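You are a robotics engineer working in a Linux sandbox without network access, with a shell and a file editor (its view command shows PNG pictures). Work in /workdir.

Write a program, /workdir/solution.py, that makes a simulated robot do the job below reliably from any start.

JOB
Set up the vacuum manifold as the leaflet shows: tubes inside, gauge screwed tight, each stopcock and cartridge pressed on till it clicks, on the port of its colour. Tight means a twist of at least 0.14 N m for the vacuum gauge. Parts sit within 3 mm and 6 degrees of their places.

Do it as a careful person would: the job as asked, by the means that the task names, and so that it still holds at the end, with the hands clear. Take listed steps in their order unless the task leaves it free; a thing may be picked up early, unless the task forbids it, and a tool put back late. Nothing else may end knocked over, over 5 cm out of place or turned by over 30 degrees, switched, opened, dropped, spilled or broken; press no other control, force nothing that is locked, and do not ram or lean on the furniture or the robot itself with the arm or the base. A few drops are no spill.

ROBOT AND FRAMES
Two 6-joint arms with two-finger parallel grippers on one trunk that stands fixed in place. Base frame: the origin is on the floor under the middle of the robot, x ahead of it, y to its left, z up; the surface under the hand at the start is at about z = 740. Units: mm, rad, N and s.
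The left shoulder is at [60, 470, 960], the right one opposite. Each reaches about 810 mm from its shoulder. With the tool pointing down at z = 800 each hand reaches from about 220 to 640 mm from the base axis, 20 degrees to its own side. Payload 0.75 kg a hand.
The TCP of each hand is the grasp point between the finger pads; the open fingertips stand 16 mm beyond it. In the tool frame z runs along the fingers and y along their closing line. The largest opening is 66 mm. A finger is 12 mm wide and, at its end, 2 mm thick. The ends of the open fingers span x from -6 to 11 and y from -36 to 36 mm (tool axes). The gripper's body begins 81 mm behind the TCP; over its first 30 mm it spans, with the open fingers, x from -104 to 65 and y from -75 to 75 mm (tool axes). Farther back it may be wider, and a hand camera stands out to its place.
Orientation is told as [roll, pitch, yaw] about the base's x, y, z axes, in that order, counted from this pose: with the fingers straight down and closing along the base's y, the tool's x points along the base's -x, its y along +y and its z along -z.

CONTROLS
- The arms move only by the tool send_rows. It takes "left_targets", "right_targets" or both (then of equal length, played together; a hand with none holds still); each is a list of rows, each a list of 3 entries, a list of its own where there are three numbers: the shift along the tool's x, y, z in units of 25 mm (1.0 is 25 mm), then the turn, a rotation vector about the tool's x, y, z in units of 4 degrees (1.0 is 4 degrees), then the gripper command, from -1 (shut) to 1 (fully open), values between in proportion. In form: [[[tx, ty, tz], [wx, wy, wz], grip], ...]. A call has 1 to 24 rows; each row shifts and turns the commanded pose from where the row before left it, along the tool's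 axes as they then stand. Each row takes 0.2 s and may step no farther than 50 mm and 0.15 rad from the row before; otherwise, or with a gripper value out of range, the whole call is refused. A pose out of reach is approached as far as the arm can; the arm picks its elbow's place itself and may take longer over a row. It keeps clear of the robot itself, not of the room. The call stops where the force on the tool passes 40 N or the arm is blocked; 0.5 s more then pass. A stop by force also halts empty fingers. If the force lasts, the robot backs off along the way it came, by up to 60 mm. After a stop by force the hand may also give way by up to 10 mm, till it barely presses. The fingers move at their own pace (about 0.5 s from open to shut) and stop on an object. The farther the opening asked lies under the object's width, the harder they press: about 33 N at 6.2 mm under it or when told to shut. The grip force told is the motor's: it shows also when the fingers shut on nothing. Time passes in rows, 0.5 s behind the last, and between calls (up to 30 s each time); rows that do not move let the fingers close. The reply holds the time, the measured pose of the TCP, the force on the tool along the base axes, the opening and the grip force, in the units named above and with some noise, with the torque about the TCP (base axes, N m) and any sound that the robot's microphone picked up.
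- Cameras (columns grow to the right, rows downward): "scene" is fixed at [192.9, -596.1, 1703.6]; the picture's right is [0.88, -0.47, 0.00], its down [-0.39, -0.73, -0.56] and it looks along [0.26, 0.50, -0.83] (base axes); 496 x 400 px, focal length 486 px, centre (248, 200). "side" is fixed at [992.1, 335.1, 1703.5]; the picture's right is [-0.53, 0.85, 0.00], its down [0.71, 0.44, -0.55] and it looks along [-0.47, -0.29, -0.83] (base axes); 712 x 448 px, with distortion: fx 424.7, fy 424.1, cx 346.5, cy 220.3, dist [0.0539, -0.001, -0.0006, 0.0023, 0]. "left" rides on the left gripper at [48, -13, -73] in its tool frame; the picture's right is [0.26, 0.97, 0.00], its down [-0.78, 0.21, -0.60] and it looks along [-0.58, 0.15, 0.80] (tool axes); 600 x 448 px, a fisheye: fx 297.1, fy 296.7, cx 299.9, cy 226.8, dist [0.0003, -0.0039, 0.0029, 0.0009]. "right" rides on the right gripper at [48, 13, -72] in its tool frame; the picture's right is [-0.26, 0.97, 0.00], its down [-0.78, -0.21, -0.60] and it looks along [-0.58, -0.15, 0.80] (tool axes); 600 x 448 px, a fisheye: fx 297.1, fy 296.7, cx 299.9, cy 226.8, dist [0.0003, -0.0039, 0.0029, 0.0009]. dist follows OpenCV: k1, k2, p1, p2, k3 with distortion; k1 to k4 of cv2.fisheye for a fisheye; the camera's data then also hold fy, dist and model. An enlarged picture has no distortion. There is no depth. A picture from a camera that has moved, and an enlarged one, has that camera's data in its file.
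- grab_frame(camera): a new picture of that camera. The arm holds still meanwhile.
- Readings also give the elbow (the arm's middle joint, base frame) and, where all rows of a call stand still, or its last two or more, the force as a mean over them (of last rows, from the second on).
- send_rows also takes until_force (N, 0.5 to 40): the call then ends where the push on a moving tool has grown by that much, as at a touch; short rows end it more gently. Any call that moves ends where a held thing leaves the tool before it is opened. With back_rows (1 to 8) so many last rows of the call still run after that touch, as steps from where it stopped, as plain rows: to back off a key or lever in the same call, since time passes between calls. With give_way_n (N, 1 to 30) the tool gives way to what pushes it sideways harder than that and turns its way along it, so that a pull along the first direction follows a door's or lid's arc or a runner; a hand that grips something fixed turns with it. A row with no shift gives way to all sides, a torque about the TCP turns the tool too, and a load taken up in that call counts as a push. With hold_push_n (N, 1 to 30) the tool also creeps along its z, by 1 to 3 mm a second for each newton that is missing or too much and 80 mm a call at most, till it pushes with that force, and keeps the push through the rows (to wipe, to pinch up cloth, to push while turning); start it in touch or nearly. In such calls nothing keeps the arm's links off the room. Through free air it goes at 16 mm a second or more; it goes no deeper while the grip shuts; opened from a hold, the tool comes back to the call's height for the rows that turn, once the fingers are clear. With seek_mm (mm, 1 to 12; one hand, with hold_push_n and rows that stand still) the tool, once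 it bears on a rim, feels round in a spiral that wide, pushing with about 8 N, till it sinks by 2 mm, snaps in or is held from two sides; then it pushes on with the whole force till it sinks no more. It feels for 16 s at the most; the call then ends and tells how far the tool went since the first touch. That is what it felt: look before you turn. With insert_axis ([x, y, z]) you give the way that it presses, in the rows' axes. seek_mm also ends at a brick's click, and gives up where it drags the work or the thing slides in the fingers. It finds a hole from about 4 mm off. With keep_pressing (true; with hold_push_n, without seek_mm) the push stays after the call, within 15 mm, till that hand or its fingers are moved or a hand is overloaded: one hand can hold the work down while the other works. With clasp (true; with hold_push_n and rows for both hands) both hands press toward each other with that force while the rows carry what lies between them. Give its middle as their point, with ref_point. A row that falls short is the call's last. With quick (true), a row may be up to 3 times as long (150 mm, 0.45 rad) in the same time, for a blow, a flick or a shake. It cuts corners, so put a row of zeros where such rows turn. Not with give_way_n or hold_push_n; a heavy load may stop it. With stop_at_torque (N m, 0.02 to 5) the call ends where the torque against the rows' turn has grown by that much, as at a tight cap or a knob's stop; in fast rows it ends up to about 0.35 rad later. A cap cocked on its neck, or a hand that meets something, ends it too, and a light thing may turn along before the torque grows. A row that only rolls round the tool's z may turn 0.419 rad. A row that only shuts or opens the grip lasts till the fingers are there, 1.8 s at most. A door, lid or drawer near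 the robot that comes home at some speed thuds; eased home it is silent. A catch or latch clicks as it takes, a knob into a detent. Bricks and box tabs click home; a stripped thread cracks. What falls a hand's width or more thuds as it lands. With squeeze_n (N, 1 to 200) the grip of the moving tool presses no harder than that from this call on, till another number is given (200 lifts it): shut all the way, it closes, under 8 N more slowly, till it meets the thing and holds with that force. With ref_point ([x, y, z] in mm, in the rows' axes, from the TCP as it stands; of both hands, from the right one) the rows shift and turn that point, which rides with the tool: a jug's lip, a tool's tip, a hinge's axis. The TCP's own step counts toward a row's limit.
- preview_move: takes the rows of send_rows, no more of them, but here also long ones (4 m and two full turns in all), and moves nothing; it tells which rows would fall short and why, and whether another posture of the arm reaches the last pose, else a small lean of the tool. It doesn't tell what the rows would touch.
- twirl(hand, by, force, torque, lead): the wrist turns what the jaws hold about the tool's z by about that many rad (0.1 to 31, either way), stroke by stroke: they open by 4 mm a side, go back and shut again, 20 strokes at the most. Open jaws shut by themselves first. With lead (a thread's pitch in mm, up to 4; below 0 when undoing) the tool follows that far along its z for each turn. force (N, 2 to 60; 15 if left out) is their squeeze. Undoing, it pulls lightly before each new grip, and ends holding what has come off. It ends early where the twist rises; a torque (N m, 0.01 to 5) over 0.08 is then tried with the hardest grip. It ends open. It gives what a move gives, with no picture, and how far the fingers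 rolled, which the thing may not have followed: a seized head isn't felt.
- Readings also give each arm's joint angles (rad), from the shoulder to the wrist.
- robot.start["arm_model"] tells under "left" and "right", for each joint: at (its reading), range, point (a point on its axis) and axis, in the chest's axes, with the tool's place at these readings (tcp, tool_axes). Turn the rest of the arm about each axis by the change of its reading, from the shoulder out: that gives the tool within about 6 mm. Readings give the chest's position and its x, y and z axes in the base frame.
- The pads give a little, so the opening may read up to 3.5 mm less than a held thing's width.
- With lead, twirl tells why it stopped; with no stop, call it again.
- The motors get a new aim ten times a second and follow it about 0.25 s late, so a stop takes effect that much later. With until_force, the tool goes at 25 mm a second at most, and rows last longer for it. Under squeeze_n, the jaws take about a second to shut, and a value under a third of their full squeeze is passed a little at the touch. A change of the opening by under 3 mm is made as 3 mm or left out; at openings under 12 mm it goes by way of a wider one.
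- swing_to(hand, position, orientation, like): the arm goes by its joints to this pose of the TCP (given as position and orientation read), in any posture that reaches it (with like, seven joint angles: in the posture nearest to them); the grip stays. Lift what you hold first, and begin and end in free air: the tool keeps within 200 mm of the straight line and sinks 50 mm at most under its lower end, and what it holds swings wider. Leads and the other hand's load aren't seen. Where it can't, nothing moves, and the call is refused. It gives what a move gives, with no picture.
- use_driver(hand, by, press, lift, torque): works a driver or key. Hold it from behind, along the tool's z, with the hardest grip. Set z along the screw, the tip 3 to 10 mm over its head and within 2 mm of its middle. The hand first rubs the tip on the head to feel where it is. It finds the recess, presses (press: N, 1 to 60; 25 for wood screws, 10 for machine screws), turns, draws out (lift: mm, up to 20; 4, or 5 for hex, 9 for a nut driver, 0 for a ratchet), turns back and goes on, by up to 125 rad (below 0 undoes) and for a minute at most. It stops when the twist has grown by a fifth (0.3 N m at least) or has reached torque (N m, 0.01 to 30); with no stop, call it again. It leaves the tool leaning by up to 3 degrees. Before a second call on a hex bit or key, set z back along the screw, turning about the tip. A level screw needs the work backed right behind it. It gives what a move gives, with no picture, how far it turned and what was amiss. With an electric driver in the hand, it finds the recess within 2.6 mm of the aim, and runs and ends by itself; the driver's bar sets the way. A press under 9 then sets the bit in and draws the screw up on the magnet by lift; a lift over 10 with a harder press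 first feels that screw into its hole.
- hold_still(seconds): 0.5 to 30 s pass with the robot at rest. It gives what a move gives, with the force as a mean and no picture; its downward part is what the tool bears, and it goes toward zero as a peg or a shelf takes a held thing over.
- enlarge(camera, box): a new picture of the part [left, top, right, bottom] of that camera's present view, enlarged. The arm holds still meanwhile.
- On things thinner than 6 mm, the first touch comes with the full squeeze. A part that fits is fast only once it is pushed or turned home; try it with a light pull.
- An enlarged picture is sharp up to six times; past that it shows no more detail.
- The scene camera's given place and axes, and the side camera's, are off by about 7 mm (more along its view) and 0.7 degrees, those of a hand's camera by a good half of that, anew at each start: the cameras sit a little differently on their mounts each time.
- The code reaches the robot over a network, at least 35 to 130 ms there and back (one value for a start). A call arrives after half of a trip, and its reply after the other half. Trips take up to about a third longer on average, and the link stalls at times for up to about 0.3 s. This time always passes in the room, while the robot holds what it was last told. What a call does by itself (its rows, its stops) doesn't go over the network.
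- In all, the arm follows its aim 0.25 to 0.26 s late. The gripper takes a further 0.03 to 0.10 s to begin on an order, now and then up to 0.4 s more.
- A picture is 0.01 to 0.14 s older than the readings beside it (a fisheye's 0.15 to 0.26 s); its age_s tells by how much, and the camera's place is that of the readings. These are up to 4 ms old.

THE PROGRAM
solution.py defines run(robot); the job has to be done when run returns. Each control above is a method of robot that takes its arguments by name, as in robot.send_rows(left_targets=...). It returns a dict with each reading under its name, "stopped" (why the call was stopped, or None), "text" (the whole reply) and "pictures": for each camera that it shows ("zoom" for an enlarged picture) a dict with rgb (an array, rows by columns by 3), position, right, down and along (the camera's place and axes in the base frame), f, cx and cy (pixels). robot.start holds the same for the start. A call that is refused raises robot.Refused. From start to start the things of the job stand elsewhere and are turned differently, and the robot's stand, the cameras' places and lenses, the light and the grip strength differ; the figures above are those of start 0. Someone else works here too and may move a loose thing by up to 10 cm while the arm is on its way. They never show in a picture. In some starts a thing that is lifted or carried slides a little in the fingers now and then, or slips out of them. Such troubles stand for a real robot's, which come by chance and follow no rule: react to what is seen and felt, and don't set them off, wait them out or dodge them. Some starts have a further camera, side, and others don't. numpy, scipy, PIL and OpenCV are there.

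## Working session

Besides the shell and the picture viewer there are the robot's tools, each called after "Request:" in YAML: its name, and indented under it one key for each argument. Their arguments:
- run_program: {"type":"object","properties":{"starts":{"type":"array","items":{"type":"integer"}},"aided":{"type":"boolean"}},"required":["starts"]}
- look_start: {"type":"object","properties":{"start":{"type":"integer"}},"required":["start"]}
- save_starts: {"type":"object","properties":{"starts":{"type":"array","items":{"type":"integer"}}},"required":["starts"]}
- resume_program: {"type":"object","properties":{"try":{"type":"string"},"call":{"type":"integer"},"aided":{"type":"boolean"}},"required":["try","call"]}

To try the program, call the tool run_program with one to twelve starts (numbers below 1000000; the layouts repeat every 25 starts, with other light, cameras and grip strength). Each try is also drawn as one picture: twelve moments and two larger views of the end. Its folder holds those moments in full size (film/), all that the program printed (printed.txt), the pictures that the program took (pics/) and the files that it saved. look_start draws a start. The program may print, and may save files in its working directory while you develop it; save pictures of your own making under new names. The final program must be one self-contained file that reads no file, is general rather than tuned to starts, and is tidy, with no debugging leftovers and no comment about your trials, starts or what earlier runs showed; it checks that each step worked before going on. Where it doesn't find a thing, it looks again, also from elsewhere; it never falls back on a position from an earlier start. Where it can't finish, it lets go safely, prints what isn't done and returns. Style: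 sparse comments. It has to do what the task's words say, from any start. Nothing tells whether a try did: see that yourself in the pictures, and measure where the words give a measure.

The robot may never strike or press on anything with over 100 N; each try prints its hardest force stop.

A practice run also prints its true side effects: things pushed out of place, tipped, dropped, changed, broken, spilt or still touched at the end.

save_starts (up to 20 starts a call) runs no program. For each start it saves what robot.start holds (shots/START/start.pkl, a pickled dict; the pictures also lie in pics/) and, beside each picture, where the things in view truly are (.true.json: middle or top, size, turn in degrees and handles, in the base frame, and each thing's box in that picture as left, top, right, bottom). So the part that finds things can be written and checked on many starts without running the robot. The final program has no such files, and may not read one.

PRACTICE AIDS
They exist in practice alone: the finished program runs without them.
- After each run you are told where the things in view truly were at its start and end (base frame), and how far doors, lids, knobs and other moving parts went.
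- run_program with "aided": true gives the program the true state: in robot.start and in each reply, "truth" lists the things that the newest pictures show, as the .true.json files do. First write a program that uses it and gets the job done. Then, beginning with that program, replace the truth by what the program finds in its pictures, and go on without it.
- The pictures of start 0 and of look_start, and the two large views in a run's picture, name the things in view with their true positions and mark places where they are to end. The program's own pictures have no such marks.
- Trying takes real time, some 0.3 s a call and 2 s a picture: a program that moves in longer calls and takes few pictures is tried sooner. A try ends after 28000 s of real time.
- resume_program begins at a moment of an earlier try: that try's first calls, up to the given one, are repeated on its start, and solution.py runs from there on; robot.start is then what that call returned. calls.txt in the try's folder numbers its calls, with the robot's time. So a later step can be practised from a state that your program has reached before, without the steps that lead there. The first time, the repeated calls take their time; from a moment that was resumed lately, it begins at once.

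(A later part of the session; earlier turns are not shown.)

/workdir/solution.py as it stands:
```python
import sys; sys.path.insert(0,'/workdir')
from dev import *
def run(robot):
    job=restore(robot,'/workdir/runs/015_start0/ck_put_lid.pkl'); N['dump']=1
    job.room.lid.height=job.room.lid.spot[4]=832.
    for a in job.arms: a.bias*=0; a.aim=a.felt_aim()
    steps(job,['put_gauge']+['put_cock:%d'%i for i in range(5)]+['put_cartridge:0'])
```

View /workdir/tmp/a.png

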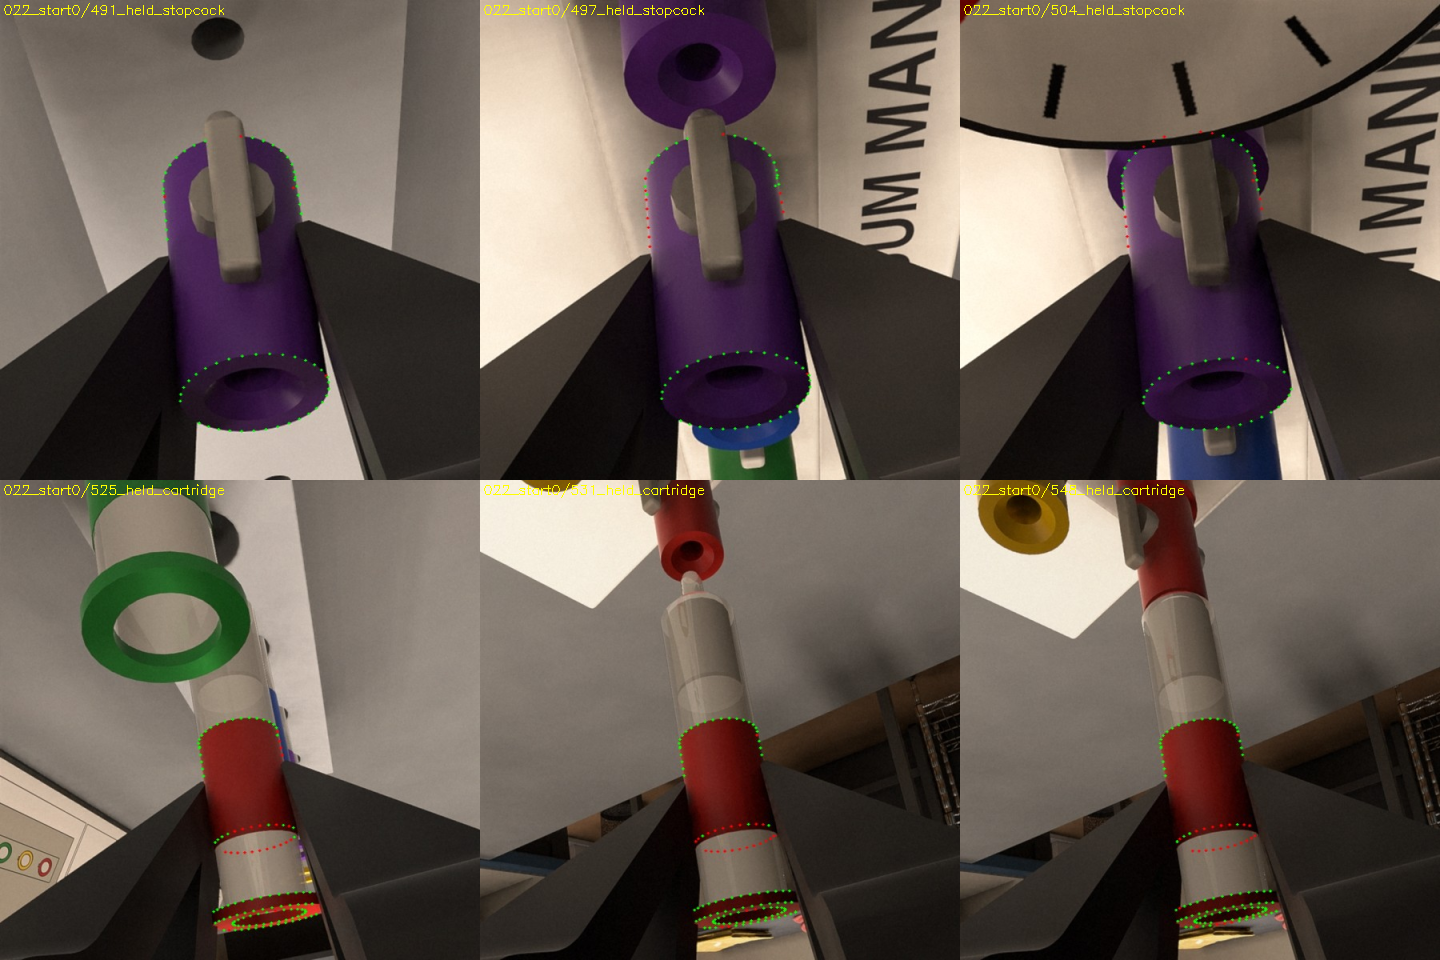

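```bash
cd /workdir; ls; wc -l src/*.py dev.py solution.py; cat src/a_geometry.py src/b_shapes.py
```

```text
__pycache__
ba.py
build.sh
core.py
dev.py
kin.py
lg.sh
models.py
mont.py
pics
runs
shots
solution.py
src
start0
t.py
t2.py
tmp
vis.py
  102 src/a_geometry.py
  210 src/b_shapes.py
  167 src/c_vision.py
  150 src/d_arm.py
  104 src/e_room.py
  255 src/f_skills.py
  452 src/g_job.py
  127 dev.py
    7 solution.py
 1574 total
"""Sets up the vacuum manifold: carrier, tubes, lid, gauge, stopcocks, cartridges.

Things are found by fitting their edges to the hand cameras' pictures, and the same fits calibrate the arms.
Lengths are in mm, poses are 4 x 4 matrices, headings and tilts are in degrees.
"""
import itertools

import cv2
import numpy as np
from scipy.optimize import linear_sum_assignment
from scipy.spatial import ConvexHull
from scipy.spatial.transform import Rotation

TABLE = 740.0
UP = np.array([0.0, 0.0, 1.0])
DOWN = np.diag([-1.0, 1.0, -1.0])


class Failed(Exception):
    """A step cannot be finished."""


# ---------------------------------------------------------------- geometry

def rot(vector):
    return cv2.Rodrigues(np.array(vector, float))[0]


def rotvec(R):
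    axis = np.array([R[2, 1] - R[1, 2], R[0, 2] - R[2, 0], R[1, 0] - R[0, 1]]) / 2
    sine, cosine = np.linalg.norm(axis), (np.trace(R) - 1) / 2
    if cosine < -0.9:
        return Rotation.from_matrix(R).as_rotvec()
    return axis * (np.arctan2(sine, cosine) / sine if sine > 1e-12 else 1.0)


def pose(R, position):
    T = np.eye(4)
    T[:3, :3], T[:3, 3] = R, position
    return T


def inv(T):
    return pose(T[:3, :3].T, -T[:3, :3].T @ T[:3, 3])


def shift(x=0.0, y=0.0, z=0.0):
    return pose(np.eye(3), [x, y, z])


def spin(degrees):
    return pose(rot([0, 0, np.radians(degrees)]), [0, 0, 0])


def twist(step):
    return pose(rot(step[3:]), step[:3])


def untwist(T):
    return np.r_[T[:3, 3], rotvec(T[:3, :3])]


def apply(T, points):
    return np.asarray(points, float) @ T[:3, :3].T + T[:3, 3]


def unit(v):
    return v / (np.linalg.norm(v, axis=-1, keepdims=True) + 1e-12)


def wrap(degrees):
    return (degrees + 180) % 360 - 180


def yaw_of(T):
    return np.degrees(np.arctan2(T[1, 0], T[0, 0]))


def lean_of(T):
    return np.degrees(np.arccos(np.clip(T[2, 2], -1, 1)))


def level(T):
    return shift(*T[:3, 3]) @ spin(yaw_of(T))


def tool(heading, tilt, position=(0, 0, 0)):
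    """A tool pose whose fingers lean from straight down toward the heading."""
    return pose(rot([0, 0, np.radians(heading)]) @ rot([0, -np.radians(tilt), 0]) @ DOWN, position)


def between(A, B, share):
    turn = rotvec(A[:3, :3].T @ B[:3, :3])
    return pose(A[:3, :3] @ rot(turn * share), A[:3, 3] + (B[:3, 3] - A[:3, 3]) * share)


def apart(A, B):
    """Distance (mm) and angle (rad) between two poses."""
    step = untwist(inv(A) @ B)
    return np.linalg.norm(step[:3]), np.linalg.norm(step[3:])


# ---------------------------------------------------------------- shapes

class Shape:
    """Edges to look for, and convex solids (as planes) that hide edges or stand in the way."""

    def __init__(self, pitch=2.5):
        self.pitch, self.weight = pitch, 1.0
        self.points, self.dirs, self.weights = np.zeros((0, 3)), np.zeros((0, 3)), np.zeros(0)
        self.flanks, self.solids, self.glass = [], [], []

    def faint(self, weight):
        """Edges added from here on count this much."""
        self.weight = weight
        return self

    def edge(self, points, dirs, weights=None):
        self.points = np.vstack([self.points, points])
        self.dirs = np.vstack([self.dirs, dirs])
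        self.weights = np.r_[self.weights, np.full(len(points), self.weight) if weights is None else weights]
        return self

    def steps(self, length):
        count = max(2, int(length / self.pitch))
        return (np.arange(count) + 0.5) / count

    def line(self, a, b):
        span = np.subtract(b, a, dtype=float)
        steps = self.steps(np.linalg.norm(span))
        return self.edge(a + np.outer(steps, span), np.tile(unit(span), (len(steps), 1)))

    def ring(self, z, r, x=0.0, y=0.0):
        angle = 2 * np.pi * self.steps(2 * np.pi * r)
        c, s = np.cos(angle), np.sin(angle)
        return self.edge(np.c_[x + r * c, y + r * s, z + 0 * c], np.c_[-s, c, 0 * c])

    def rect(self, x0, x1, y0, y1, z, corner=0.0):
        for x, y in ((x0, y0), (x1, y1)):
            self.line((x0 + corner, y, z), (x1 - corner, y, z)).line((x, y0 + corner, z), (x, y1 - corner, z))
        return self

    def posts(self, x0, x1, y0, y1, z0, z1):
        for x, y in itertools.product((x0, x1), (y0, y1)):
            self.line((x, y, z0), (x, y, z1))
        return self

    def flank(self, z0, z1, r, x=0.0, y=0.0):
        """The two sides of an upright cylinder, wherever it is seen from."""
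        self.flanks += [(x, y, z0 + (z1 - z0) * step, r, self.weight) for step in self.steps(z1 - z0)]
        return self

    def box(self, x0, x1, y0, y1, z0, z1, glass=False):
        planes = np.c_[np.vstack([-np.eye(3), np.eye(3)]), [x0, y0, z0, -x1, -y1, -z1]]
        (self.glass if glass else self.solids).append(planes)
        return self

    def drum(self, z0, z1, r, x=0.0, y=0.0, glass=False):
        angle = np.arange(12) * np.pi / 6
        c, s = np.cos(angle), np.sin(angle)
        planes = np.vstack([np.c_[c, s, 0 * c, -(0.97 * r + c * x + s * y)], [0, 0, -1, z0], [0, 0, 1, -z1]])
        (self.glass if glass else self.solids).append(planes)
        return self

    def rod(self, z0, z1, r, x=0.0, y=0.0):
        return self.drum(z0, z1, r, x, y).flank(z0, z1, r, x, y).ring(z0, r, x, y).ring(z1, r, x, y)

    def hull(self, points):
        self.solids.append(np.unique(ConvexHull(points).equations.round(6), axis=0))
        return self

    def add(self, other, x=0.0, y=0.0, z=0.0):
        offset = np.array([x, y, z], float)
        for mine, theirs in ((self.solids, other.solids), (self.glass, other.glass)):
            mine += [np.c_[p[:, :3], p[:, 3] - p[:, :3] @ offset] for p in theirs]
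        self.flanks += [(a + x, b + y, c + z, r, weight) for a, b, c, r, weight in other.flanks]
        return self.edge(other.points + offset, other.dirs, other.weights)

    def corners(self):
        """Some points on the outside, down to the foot."""
        points = self.points[::8]
        return np.vstack([points, points * [1, 1, 0]])

    def opaque(self):
        shape = Shape()
        shape.solids = self.solids + self.glass
        return shape

    def outline(self, eye):
        """Points, directions and weights of the edges as they lie for this eye."""
        x, y, z, r, weights = np.reshape(self.flanks, (-1, 5)).T
        toward = np.arctan2(eye[1] - y, eye[0] - x)
        spread = np.arccos(np.minimum(r / np.hypot(eye[0] - x, eye[1] - y), 1))
        sides = [np.c_[x + r * np.cos(a), y + r * np.sin(a), z] for a in (toward - spread, toward + spread)]
        return (np.vstack([self.points] + sides), np.vstack([self.dirs, np.tile(UP, (2 * len(x), 1))]),
                np.r_[self.weights, weights, weights])

    def hides(self, points, eye, grow):
        hidden = np.zeros(len(points), bool)
        for planes in self.solids:
            start = points @ planes[:, :3].T + planes[:, 3] - grow
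            slope = planes[:, :3] @ eye + planes[:, 3] - grow - start
            slope[np.abs(slope) < 1e-9] = 1e-9
            cross = -start / slope
            hidden |= np.where(slope < 0, cross, 0).max(1).clip(0) < np.where(slope > 0, cross, 1).min(1).clip(None, 1)
        return hidden

    def distance(self, points):
        """A lower bound on the distance from the nearest point to the solids."""
        return min([(points @ p[:, :3].T + p[:, 3]).max(1).min() for p in self.solids + self.glass], default=np.inf)


def finger_edges(gap):
    shape = Shape(1.3)
    for side in (1, -1):
        y = side * gap / 2
        shape.line((4, y, 16), (-4, y, 16))
        shape.line((5.25, y + side * 3.04, 14), (13.2, y + side * 19.9, -25))
        shape.line((-5.45, y + side * 0.09, 14), (-25.15, y + side * 5.61, -40))
    return shape


# Cuts through a finger: z, least and greatest x, inner and outer y beyond half the opening.
FINGER = [(16, -5, 5, 0, 2.2), (-25, -19.7, 13.2, 4, 19.9), (-33, -22.6, 25, 5, 30), (-62, -33, 25, 7.8, 34)]


def finger_corners(gap, side, cuts):
    return [(x, side * (gap / 2 + y), z) for z, x0, x1, y0, y1 in cuts for x in (x0, x1) for y in (y0, y1)]


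def finger_solids(gap):
    shape = Shape()
    for side, i in itertools.product((1, -1), range(len(FINGER) - 1)):
        shape.hull(finger_corners(gap, side, FINGER[i:i + 2]))
    return shape


def hand_points(gap, lens):
    """Points on the outside of a gripper with its cameras."""
    cuts = [np.array(a) + (np.array(b) - a) * t
            for a, b, n in zip(FINGER, FINGER[1:], (8, 1, 3)) for t in np.arange(n + 1) / n]
    fingers = finger_corners(gap, 1, cuts) + finger_corners(gap, -1, cuts)
    body = list(itertools.product((-30, 0, 30), np.linspace(-75, 75, 7), (-81, -111)))
    housing = list(itertools.product((-104, -70), (-25, 0, 25), (-95, -140)))
    camera = lens + np.array(list(itertools.product((-12, 3, 18), (-14, 0, 14), (7, -18))))
    return np.vstack([fingers, body, housing, camera])


PORTS = [(-100.0 + 35 * i, -15.0) for i in range(5)]
GAUGE_PORT = (100.0, -15.0)
PORT_TOP = 47.0
RIM = 105.0
TANK_FLOOR = 8.0
LID_PLUG = 13.0
HOLE_TOP = 51.0
KNOB = (0.0, 18.0, 77.0)
BAR = (-3.0, -15.2, 29.0)


def tank_shape():
    shape = Shape().rect(-130, 130, -58, 58, RIM).rect(-121.4, 121.4, -49.1, 49.1, RIM).faint(0.5)
    for a, b in itertools.product((-110, 110), (-40, 40)):
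        shape.rect(a - 10, a + 10, b - 10, b + 10, 1.5)
    for wall in ((-130, -122, -58, 58), (122, 130, -58, 58), (-130, 130, -58, -50), (-130, 130, 50, 58)):
        shape.box(*wall, 0, RIM, glass=True).box(*wall, RIM - 2, RIM)
    return shape


def carrier_shape():
    shape = Shape().rect(-119, 119, -47, 47, 4, corner=9).box(-119, 119, -47, 47, 0, 4)
    for x, y in PORTS:
        shape.ring(HOLE_TOP, 8.7, x, y)
    block = (-117, 57, -31, 1)
    shape.rect(*block, HOLE_TOP).box(*block, 4, HOLE_TOP).faint(0.6).posts(*block, 4, HOLE_TOP)
    x, y = KNOB[:2]
    shape.flank(4, 66, 6, x, y).drum(4, 70, 6, x, y).flank(70, 89.5, 9, x, y).drum(70, 89.5, 9, x, y)
    return shape.ring(92, 6.5, x, y).drum(89, 92, 6.5, x, y)


def lid_shape():
    shape = Shape().rect(-130, 130, -58, 58, 21, corner=4).box(-130, 130, -58, 58, LID_PLUG, 21)
    for (x, y), outer, inner in zip(PORTS + [GAUGE_PORT], [8.4] * 5 + [9.9], [4.6] * 5 + [6.6]):
        shape.faint(1.0).rod(36, PORT_TOP, outer, x, y).faint(0.5).ring(PORT_TOP, inner, x, y)
    bar = (-114.5, 120, -29.9, -0.5)
    return shape.rect(*bar, 36, corner=3).box(*bar, 21, 36).box(-121, 121, -49, 49, 0, LID_PLUG)


def rack_shape(x0, x1, height):
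    shape = Shape().rect(x0, x1, -22, 22, height).box(x0, x1, -22, 22, 0, height)
    return shape.faint(0.6).rect(x0, x1, -22, 22, 0).posts(x0, x1, -22, 22, 0, height)


class Kind:
    """A kind of part, standing upright with its foot at the origin."""

    def __init__(self, name, shape, length, radius, grip, slots, foot, paint=None):
        self.name, self.shape, self.length, self.radius = name, shape, length, radius
        self.grip, self.slots, self.foot, self.paint = grip, slots, foot, paint


SLOTS = [-80.0, -40.0, 0.0, 40.0, 80.0]
TUBE = Kind('tube', Shape(1.5).faint(0.4).drum(0, 85, 8, glass=True).flank(8, 62, 8).rod(62, 78.2, 8).flank(78.2, 85, 8)
            .ring(85, 8), 85, 8, 70, SLOTS, 5)
STOPCOCK = Kind('stopcock', Shape(1.2).rod(9, 35, 7).drum(0, 9, 2).box(-8.5, 9.5, -4, 4, 15, 24)
                .box(9, 12.5, -1.8, 1.8, 12, 28), 35, 7, 25, SLOTS, 7, (32, 7))
CARTRIDGE = Kind('cartridge', Shape(1.5).rod(39, 60, 7.85).rod(73, 75, 10.45).ring(75, 6.7)
                 .drum(10, 73, 7.75, glass=True).drum(0, 10, 2, glass=True), 75, 7.75, 55, SLOTS, 5, (50, 7.85))
GAUGE = Kind('gauge', Shape(1.5).drum(23, 41.5, 20).flank(23, 41.5, 20).ring(23, 20).ring(43.4, 18)
             .drum(0, 10, 4.8).drum(10, 23, 8),
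             43.4, 20, 32, [137.0], 7)
```

```bash
cd /workdir; cat src/c_vision.py src/d_arm.py
```

```text
# ---------------------------------------------------------------- vision

class View:
    """A picture, the camera's pose, and the (shape, pose in the camera, margin) of what may block the sight."""

    def __init__(self, picture, camera=np.eye(4)):
        self.camera, self.blockers = camera, []
        self.rgb = picture['rgb'].astype(np.float32)
        self.image = cv2.GaussianBlur(np.sqrt(self.rgb * 255), (0, 0), 0.7)
        self.size = np.array(self.rgb.shape[1::-1])
        self.focal = np.array([picture['f'], picture.get('fy', picture['f'])])
        self.centre = np.array([picture['cx'], picture['cy']]) - 0.5
        self.dist = picture['dist'] if picture.get('model') == 'fisheye' else None

    def project(self, points):
        if self.dist is None:
            return points[..., :2] / np.maximum(points[..., 2:], 1e-3) * self.focal + self.centre
        r = np.hypot(points[..., 0], points[..., 1]) + 1e-9
        angle = np.arctan2(r, points[..., 2])
        bent = angle * np.polyval([*self.dist[::-1], 1], np.minimum(angle, 1.3) ** 2)
        return points[..., :2] * (bent / r)[..., None] * self.focal + self.centre

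    def sample(self, pixels, image=None):
        pixels = pixels.astype(np.float32)
        return cv2.remap(self.image if image is None else image, pixels[..., 0], pixels[..., 1],
                         cv2.INTER_LINEAR, borderMode=cv2.BORDER_REPLICATE)

    def sees(self, points):
        pixels = self.project(points)
        seen = (points[:, 2] > 5) & (pixels > 4).all(1) & (pixels < self.size - 5).all(1)
        for shape, X, margin in self.blockers:
            seen[seen] = ~shape.hides(apply(inv(X), points[seen]), inv(X)[:3, 3], margin)
        return seen

    def edges(self, shape, X):
        """The shape's edges in sight: points, pixels, normals, weights, and their share of all that face the camera."""
        eye = inv(X)[:3, 3]
        points, dirs, weights = shape.outline(eye)
        facing = ~shape.hides(points, eye, -0.3)
        seen = facing & self.sees(apply(X, points))
        points, dirs, weights = points[seen], dirs[seen], weights[seen]
        pixels = self.project(apply(X, points))
        normals = unit(self.project(apply(X, points + 0.05 * dirs)) - pixels)[:, ::-1] * [1, -1]
        keep = np.unique((pixels // 4) @ [1, 1000] * 4 + direction_bins(normals) // 2, return_index=True)[1]
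        return points[keep], pixels[keep], normals[keep], weights[keep], seen.sum() / max(facing.sum(), 1)

    def nearest_edge(self, pixels, normals, span, floor):
        """How far along each normal the likeliest edge lies, and whether there is one."""
        steps = np.arange(-span - 2, span + 3.0)
        across = pixels[:, None] + steps[None, :, None] * normals[:, None]
        along = (normals[:, ::-1] * [1, -1])[:, None]
        profile = sum(self.sample(across + k * along) for k in (-1.5, 0, 1.5)) / 3
        slope = np.linalg.norm(profile[:, 2:] - profile[:, :-2], axis=-1) / 2
        before, here, after = slope[:, :-2], slope[:, 1:-1], slope[:, 2:]
        peaks = (here >= before) & (here > after) & (here > floor)
        merit = peaks * np.sqrt(here) * np.exp(-(steps[2:-2] / span) ** 2)
        best = np.arange(len(pixels)), merit.argmax(1)
        bend = np.minimum(before[best] - 2 * here[best] + after[best], -1e-6)
        found = peaks[best]
        return found * (steps[2:-2][best[1]] + (before[best] - after[best]) / (2 * bend)), found

    def colour(self, points):
        """Median colour at the points in sight, with the cast of the light taken out; None if they are hidden."""
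        seen = self.sees(points)
        if not seen.any():
            return None
        return np.median(self.sample(self.project(points[seen])[None], self.rgb)[0], axis=0) / self.white()

    def white(self):
        pixels = self.rgb[::6, ::6].reshape(-1, 3) + 1
        grey = pixels[(pixels.min(1) > 0.6 * pixels.max(1)) & (pixels.max(1) > 50) & (pixels.max(1) < 245)]
        return np.median(grey / grey.mean(1, keepdims=True), axis=0) if len(grey) > 50 else np.ones(3)


class Fit:
    """The pose X of a shape in the camera; score is the share of its edge points in sight that lie on an edge."""

    def __init__(self, view, shape, X, sigma, spans=(14, 10, 7, 5, 4, 3, 3), frame=np.eye(4), floor=2.0):
        self.X, self.score, self.share, self.count, self.info = X, 0.0, 0.0, 0, np.zeros((6, 6))
        prior, back = inv(X @ frame), inv(frame)
        stiffness = np.diag(1 / np.square(sigma if len(sigma) == 6 else np.repeat(sigma, 3)))
        for span in spans:
            points, pixels, normals, weights, self.share = view.edges(shape, self.X)
            if len(points) < 8:
                self.score = 0.0
                return
            offset, found = view.nearest_edge(pixels, normals, span, floor)
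            goal, scale = pixels + offset[:, None] * normals, max(span / 4, 0.7)
            nudged = [view.project(apply(self.X @ frame @ twist(step) @ back, points)) for step in 1e-4 * np.eye(6)]
            slopes = ((np.array(nudged) - pixels) * normals).sum(2).T / 1e-4
            for _ in range(3):
                error = ((goal - view.project(apply(self.X, points))) * normals).sum(1)
                weight = found * weights / (1 + (error / scale) ** 2) ** 2 / (2 * scale) ** 2
                self.info = slopes.T @ (weight[:, None] * slopes)
                pull = slopes.T @ (weight * error) - stiffness @ untwist(prior @ self.X @ frame)
                self.X = self.X @ frame @ twist(np.linalg.solve(self.info + stiffness, pull)) @ back
            hits = found & (np.abs(error) < 1.1)
            self.score, self.count = hits @ weights / weights.sum(), hits.sum()


def edge_maps(image, full=6.0):
    """Eight blurred maps of how clear an edge is, one for each direction of its normal."""
    gx, gy = cv2.Sobel(image, -1, 1, 0) / 8, cv2.Sobel(image, -1, 0, 1) / 8
    slopes = [np.linalg.norm(gx * np.cos(a) + gy * np.sin(a), axis=-1) for a in np.arange(8) * np.pi / 8]
    maps = []
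    for k in range(8):
        clear = cv2.dilate(np.clip((slopes[k] - slopes[(k + 4) % 8]) / full, 0, 1), np.ones((3, 3)))
        clear = cv2.GaussianBlur(clear, (0, 0), 1.5)
        maps.append(clear - cv2.blur(clear, (25, 25)))
    return np.array(maps)


def direction_bins(normals):
    return np.round(np.arctan2(normals[:, 1], normals[:, 0]) * 8 / np.pi).astype(int) % 8


def search(view, shape, height, centre, radius, yaws, count=8):
    """The likeliest poses in the room of a shape that stands level at this height."""
    cell, pad = 2.0, 90
    half = int(radius / cell) + pad
    grid = np.stack(np.meshgrid(*[np.arange(-half, half + 1) * cell + c for c in centre[:2]]), -1)
    keep = (shape.dirs[:, 2] == 0) & (shape.points[:, 2] > 1) & ~shape.hides(shape.points, np.array([0, 0, 1e4]), -0.3)
    keep = np.flatnonzero(keep)[::max(1, keep.sum() // 130)]
    points, dirs, weights = shape.points[keep], shape.dirs[keep], shape.weights[keep].tolist()
    maps = {}
    for z in np.unique(points[:, 2]):
        plane = apply(inv(view.camera), np.dstack([grid, np.full(grid.shape[:2], height + z)]))
        seen = view.sees(plane[::4, ::4].reshape(-1, 3)).reshape(plane[::4, ::4].shape[:2]).astype(np.float32)
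        seen = cv2.erode(cv2.resize(seen, grid.shape[1::-1]), np.ones((5, 5)))
        maps[z] = edge_maps(view.sample(view.project(plane))) * seen
    width = 2 * (half - pad) + 1
    found = []
    for yaw in yaws:
        cells = np.round(apply(spin(yaw), points)[:, :2] / cell).astype(int) + pad
        bins = direction_bins(apply(spin(yaw + 90), dirs))
        total = sum(weight * maps[z][k, j:j + width:2, i:i + width:2]
                    for z, k, (i, j), weight in zip(points[:, 2], bins, cells, weights))
        for _ in range(3):
            j, i = np.unravel_index(total.argmax(), total.shape)
            found.append((total[j, i], *grid[2 * j + pad, 2 * i + pad], yaw))
            total[max(j - 4, 0):j + 5, max(i - 4, 0):i + 5] = -np.inf
    best = []
    for _, x, y, yaw in sorted(found, reverse=True):
        if len(best) < count and all(np.hypot(x - a, y - b) > 15 or abs(wrap(yaw - c)) > 8 for a, b, c in best):
            best.append((x, y, yaw))
    return [shift(x, y, height) @ spin(yaw) for x, y, yaw in best]


def best_guesses(view, shape, X, guesses, count):
    """Of many poses of a shape near X, those whose edges fall best on the picture's."""
    maps = np.pad(edge_maps(cv2.pyrDown(view.image), 10.0), ((0, 0), (1, 1), (1, 1)))
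    points, _, normals, weights, _ = view.edges(shape, X)
    bins, merits = direction_bins(normals), []
    for guess in guesses:
        i, j = (view.project(apply(guess, points)) / 2 + 1.5).astype(int).clip(0, np.array(maps.shape[:0:-1]) - 1).T
        merits.append(maps[bins, j, i] @ weights)
    return [guesses[i] for i in np.argsort(merits)[::-1][:count]]


def saturation(rgb):
    return 1 - (rgb.min() + 4) / (rgb.max() + 4)


def hue(rgb):
    return np.arctan2(np.sqrt(3) * (rgb[1] - rgb[2]), 2 * rgb[0] - rgb[1] - rgb[2])


# ---------------------------------------------------------------- arms

JOINTS = [0, 1, 3, 4, 5, 6]
AXES = np.eye(3)[[2, 1, 1, 0, 1, 0]]  # with the arm stretched out along x
STIFFNESS = np.array([90, 122, 230, 43, 80, 20.0])  # N m / rad
FRICTION = np.array([3, 18.3, 6.3, 2.3, 4, 2.6]) / 1000  # rad
SAG = 6.0  # N at the wrist that the motors leave to the joints' springs
OPEN = 66.0
PINCH = 12.0  # the fingers bear on a thing this far beyond the TCP


class Stopped(Failed):
    """The robot cut a move short."""


class Arm:
    """Kinematics, calibration and command of one arm; q holds the joint angles of the pose that is read."""

    def __init__(self, robot, side):
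        self.robot, self.side = robot, side
        start = robot.start
        model = start['arm_model'][side]
        points = np.vstack([np.array(model['point'])[[1, 3, 5]], model['tcp']]) + start['chest position']
        self.shoulder, self.links = points[0], np.linalg.norm(np.diff(points, axis=0), axis=1)
        self.pivots = self.shoulder + np.outer(np.r_[0, np.cumsum(self.links)][[0, 0, 1, 2, 2, 2]], [1, 0, 0])
        self.rest = tool(0, 90, self.shoulder + [self.links.sum(), 0, 0])
        self.wrist = np.array([0, 0, -self.links[2]])
        zero = self.angles(pose(np.array(model['tool_axes']).T, points[3])) - np.array(model['at'])[JOINTS]
        self.limits = np.array(model['range'])[JOINTS] + (zero * AXES[:, 1])[:, None]
        self.offsets, self.flange, self.bias = np.zeros(6), np.eye(4), np.zeros(6)
        self.grip, self.load, self.push, self.held, self.sense = OPEN, 0.0, 0.0, None, np.zeros(6)
        self.take(start)
        self.aim = self.felt_aim()
        picture = start['pictures'][side]
        axes = Rotation.from_matrix(np.c_[picture['right'], picture['down'], picture['along']]).as_matrix()
        self.lens = inv(self.reading) @ pose(axes, picture['position'])
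        self.fisheye = View(picture)

    def chain(self, q):
        T, axes, pivots = np.eye(4), [], []
        for axis, pivot, angle in zip(AXES, self.pivots, q):
            axes.append(T[:3, :3] @ axis)
            pivots.append(apply(T, pivot))
            R = rot(axis * angle)
            T = T @ pose(R, pivot - R @ pivot)
        return T @ self.rest, np.array(axes), np.array(pivots)

    def angles(self, T):
        """Joint angles of the ideal arm at the pose T, elbow up; the arm stretches out where T is too far."""
        reach = apply(T, self.wrist) - self.shoulder
        a, b, d = *self.links[:2], np.linalg.norm(reach)
        rise = np.arcsin(reach[2] / d)
        bend = np.arccos(np.clip([(a * a + d * d - b * b) / (2 * a * d), (b * b + d * d - a * a) / (2 * b * d)], -1, 1))
        waist = np.arctan2(reach[1], reach[0])
        shoulder, pitch = -rise - bend[0], -rise + bend[1]
        R = rot([0, -pitch, 0]) @ rot([0, 0, -waist]) @ T[:3, :3] @ self.rest[:3, :3].T
        return np.array([waist, shoulder, pitch - shoulder, np.arctan2(R[1, 0], -R[2, 0]),
                         np.arccos(np.clip(R[0, 0], -1, 1)), np.arctan2(R[0, 1], R[0, 2])])

    def place(self, q=None):
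        """Where the tool truly is at the readings q."""
        return self.chain((self.q if q is None else q) + self.offsets)[0] @ self.flange

    def solve(self, T):
        return self.angles(T @ inv(self.flange)) - self.offsets

    def stretch(self, T):
        return np.linalg.norm(apply(T @ inv(self.flange), self.wrist) - self.shoulder)

    def ease(self, T):
        """Positive where T is reached clear of full stretch, of the joints' ends and of the wrist's singularity."""
        q = self.solve(T)
        room = np.minimum(q - self.limits[:, 0], self.limits[:, 1] - q).min() - 0.1
        return min((595 - self.stretch(T)) / 30, (q[4] - 0.25) / 0.3, room / 0.2, (1.7 - abs(q[3])) / 0.5)

    def bearing(self, point):
        return np.degrees(np.arctan2(point[1] - self.shoulder[1], point[0] - self.shoulder[0]))

    def take(self, reply):
        self.reply = reply
        turn = Rotation.from_euler('xyz', reply[self.side + '_orientation']).as_matrix()
        self.reading = pose(turn @ DOWN, reply[self.side + '_position'])
        self.q = self.angles(self.reading)
        self.gap = reply[self.side + '_finger_gap']

    def give(self, q, force, point=None):
        """How far the joints' springs give under a force at a point (the wrist, if none is named)."""
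        _, axes, pivots = self.chain(q)
        levers = (pivots[4] if point is None else point) - pivots
        return np.cross(axes, levers) @ force / 1000 / STIFFNESS

    def felt_aim(self):
        """The commanded pose, worked out from the motors' load."""
        force = self.reply.get(self.side + '_mean force') or self.reply[self.side + '_contact_force']
        torque = self.chain(self.q)[1] @ self.reply[self.side + '_wrist_torque'] / STIFFNESS
        return self.chain(self.q + self.give(self.q, SAG * UP - force) - torque)[0]

    def lead(self, q, sense, push=0.0):
        """The command that holds the joints at q while they slide in this sense and the fingers push downward."""
        pinch = apply(self.chain(q)[0], [0, 0, PINCH])
        return q + self.give(q, SAG * UP) + self.give(q, (self.load - push) * UP, pinch) + FRICTION * sense + self.bias

    def rows_to(self, command):
        goal, start = self.chain(command)[0], self.aim
        far, angle = apart(start, goal)
        count = int(max(far / 45, angle / 0.14)) + 1
        rows = []
        for i in range(count):
            T = between(start, goal, (i + 1) / count)
            step = untwist(inv(self.aim) @ T)
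            rows.append([list(step[:3] / 25), list(np.degrees(step[3:]) / 4), 2 * self.grip / OPEN - 1])
            self.aim = T
        return rows

    def still(self, count):
        return [[[0, 0, 0], [0, 0, 0], 2 * self.grip / OPEN - 1]] * count

    def rows_along(self, path, push=0.0):
        """Rows that lead the joints through the path, with their friction taken up beforehand."""
        steps = np.diff([self.q, *path], axis=0)
        senses = np.clip(steps * min(len(path), 4) / 0.002, -1, 1)
        rows = self.rows_to(self.lead(self.q, 0.7 * senses[0], self.push))
        for q, sense, force in zip(path, senses, np.broadcast_to(push, len(path))):
            rows += self.rows_to(self.lead(q, sense, force))
            self.push = force
        self.sense = np.where(np.abs(path[-1] - self.q) > 0.008, np.trunc(senses[-1]), 0)
        return rows

    def learn(self):
        """Corrects the command's drift, and the model of the joints' lag, by where a free move came to rest."""
        if not self.load:
            self.aim = between(self.aim, self.felt_aim(), 0.25)
        miss = self.angles(self.aim) - self.lead(self.q, self.sense)
        self.bias += 0.25 * np.clip(miss, -0.012, 0.012) * np.abs(self.sense)

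    def line(self, goal, step, start=None):
        """Joint angles along a straight line of the tool."""
        start = self.place() if start is None else start
        far, angle = apart(start, goal)
        count = int(max(far, angle * 250) / step) + 1
        return [self.solve(between(start, goal, (i + 1) / count)) for i in range(count)]

    def outline(self, gap=None):
        """Points on the hand and on what it holds, in the tool's frame."""
        points = hand_points(self.gap if gap is None else gap, self.lens[:3, 3])
        if self.held:
            points = np.vstack([points, apply(self.held.pose, self.held.corners)])
        return points
```

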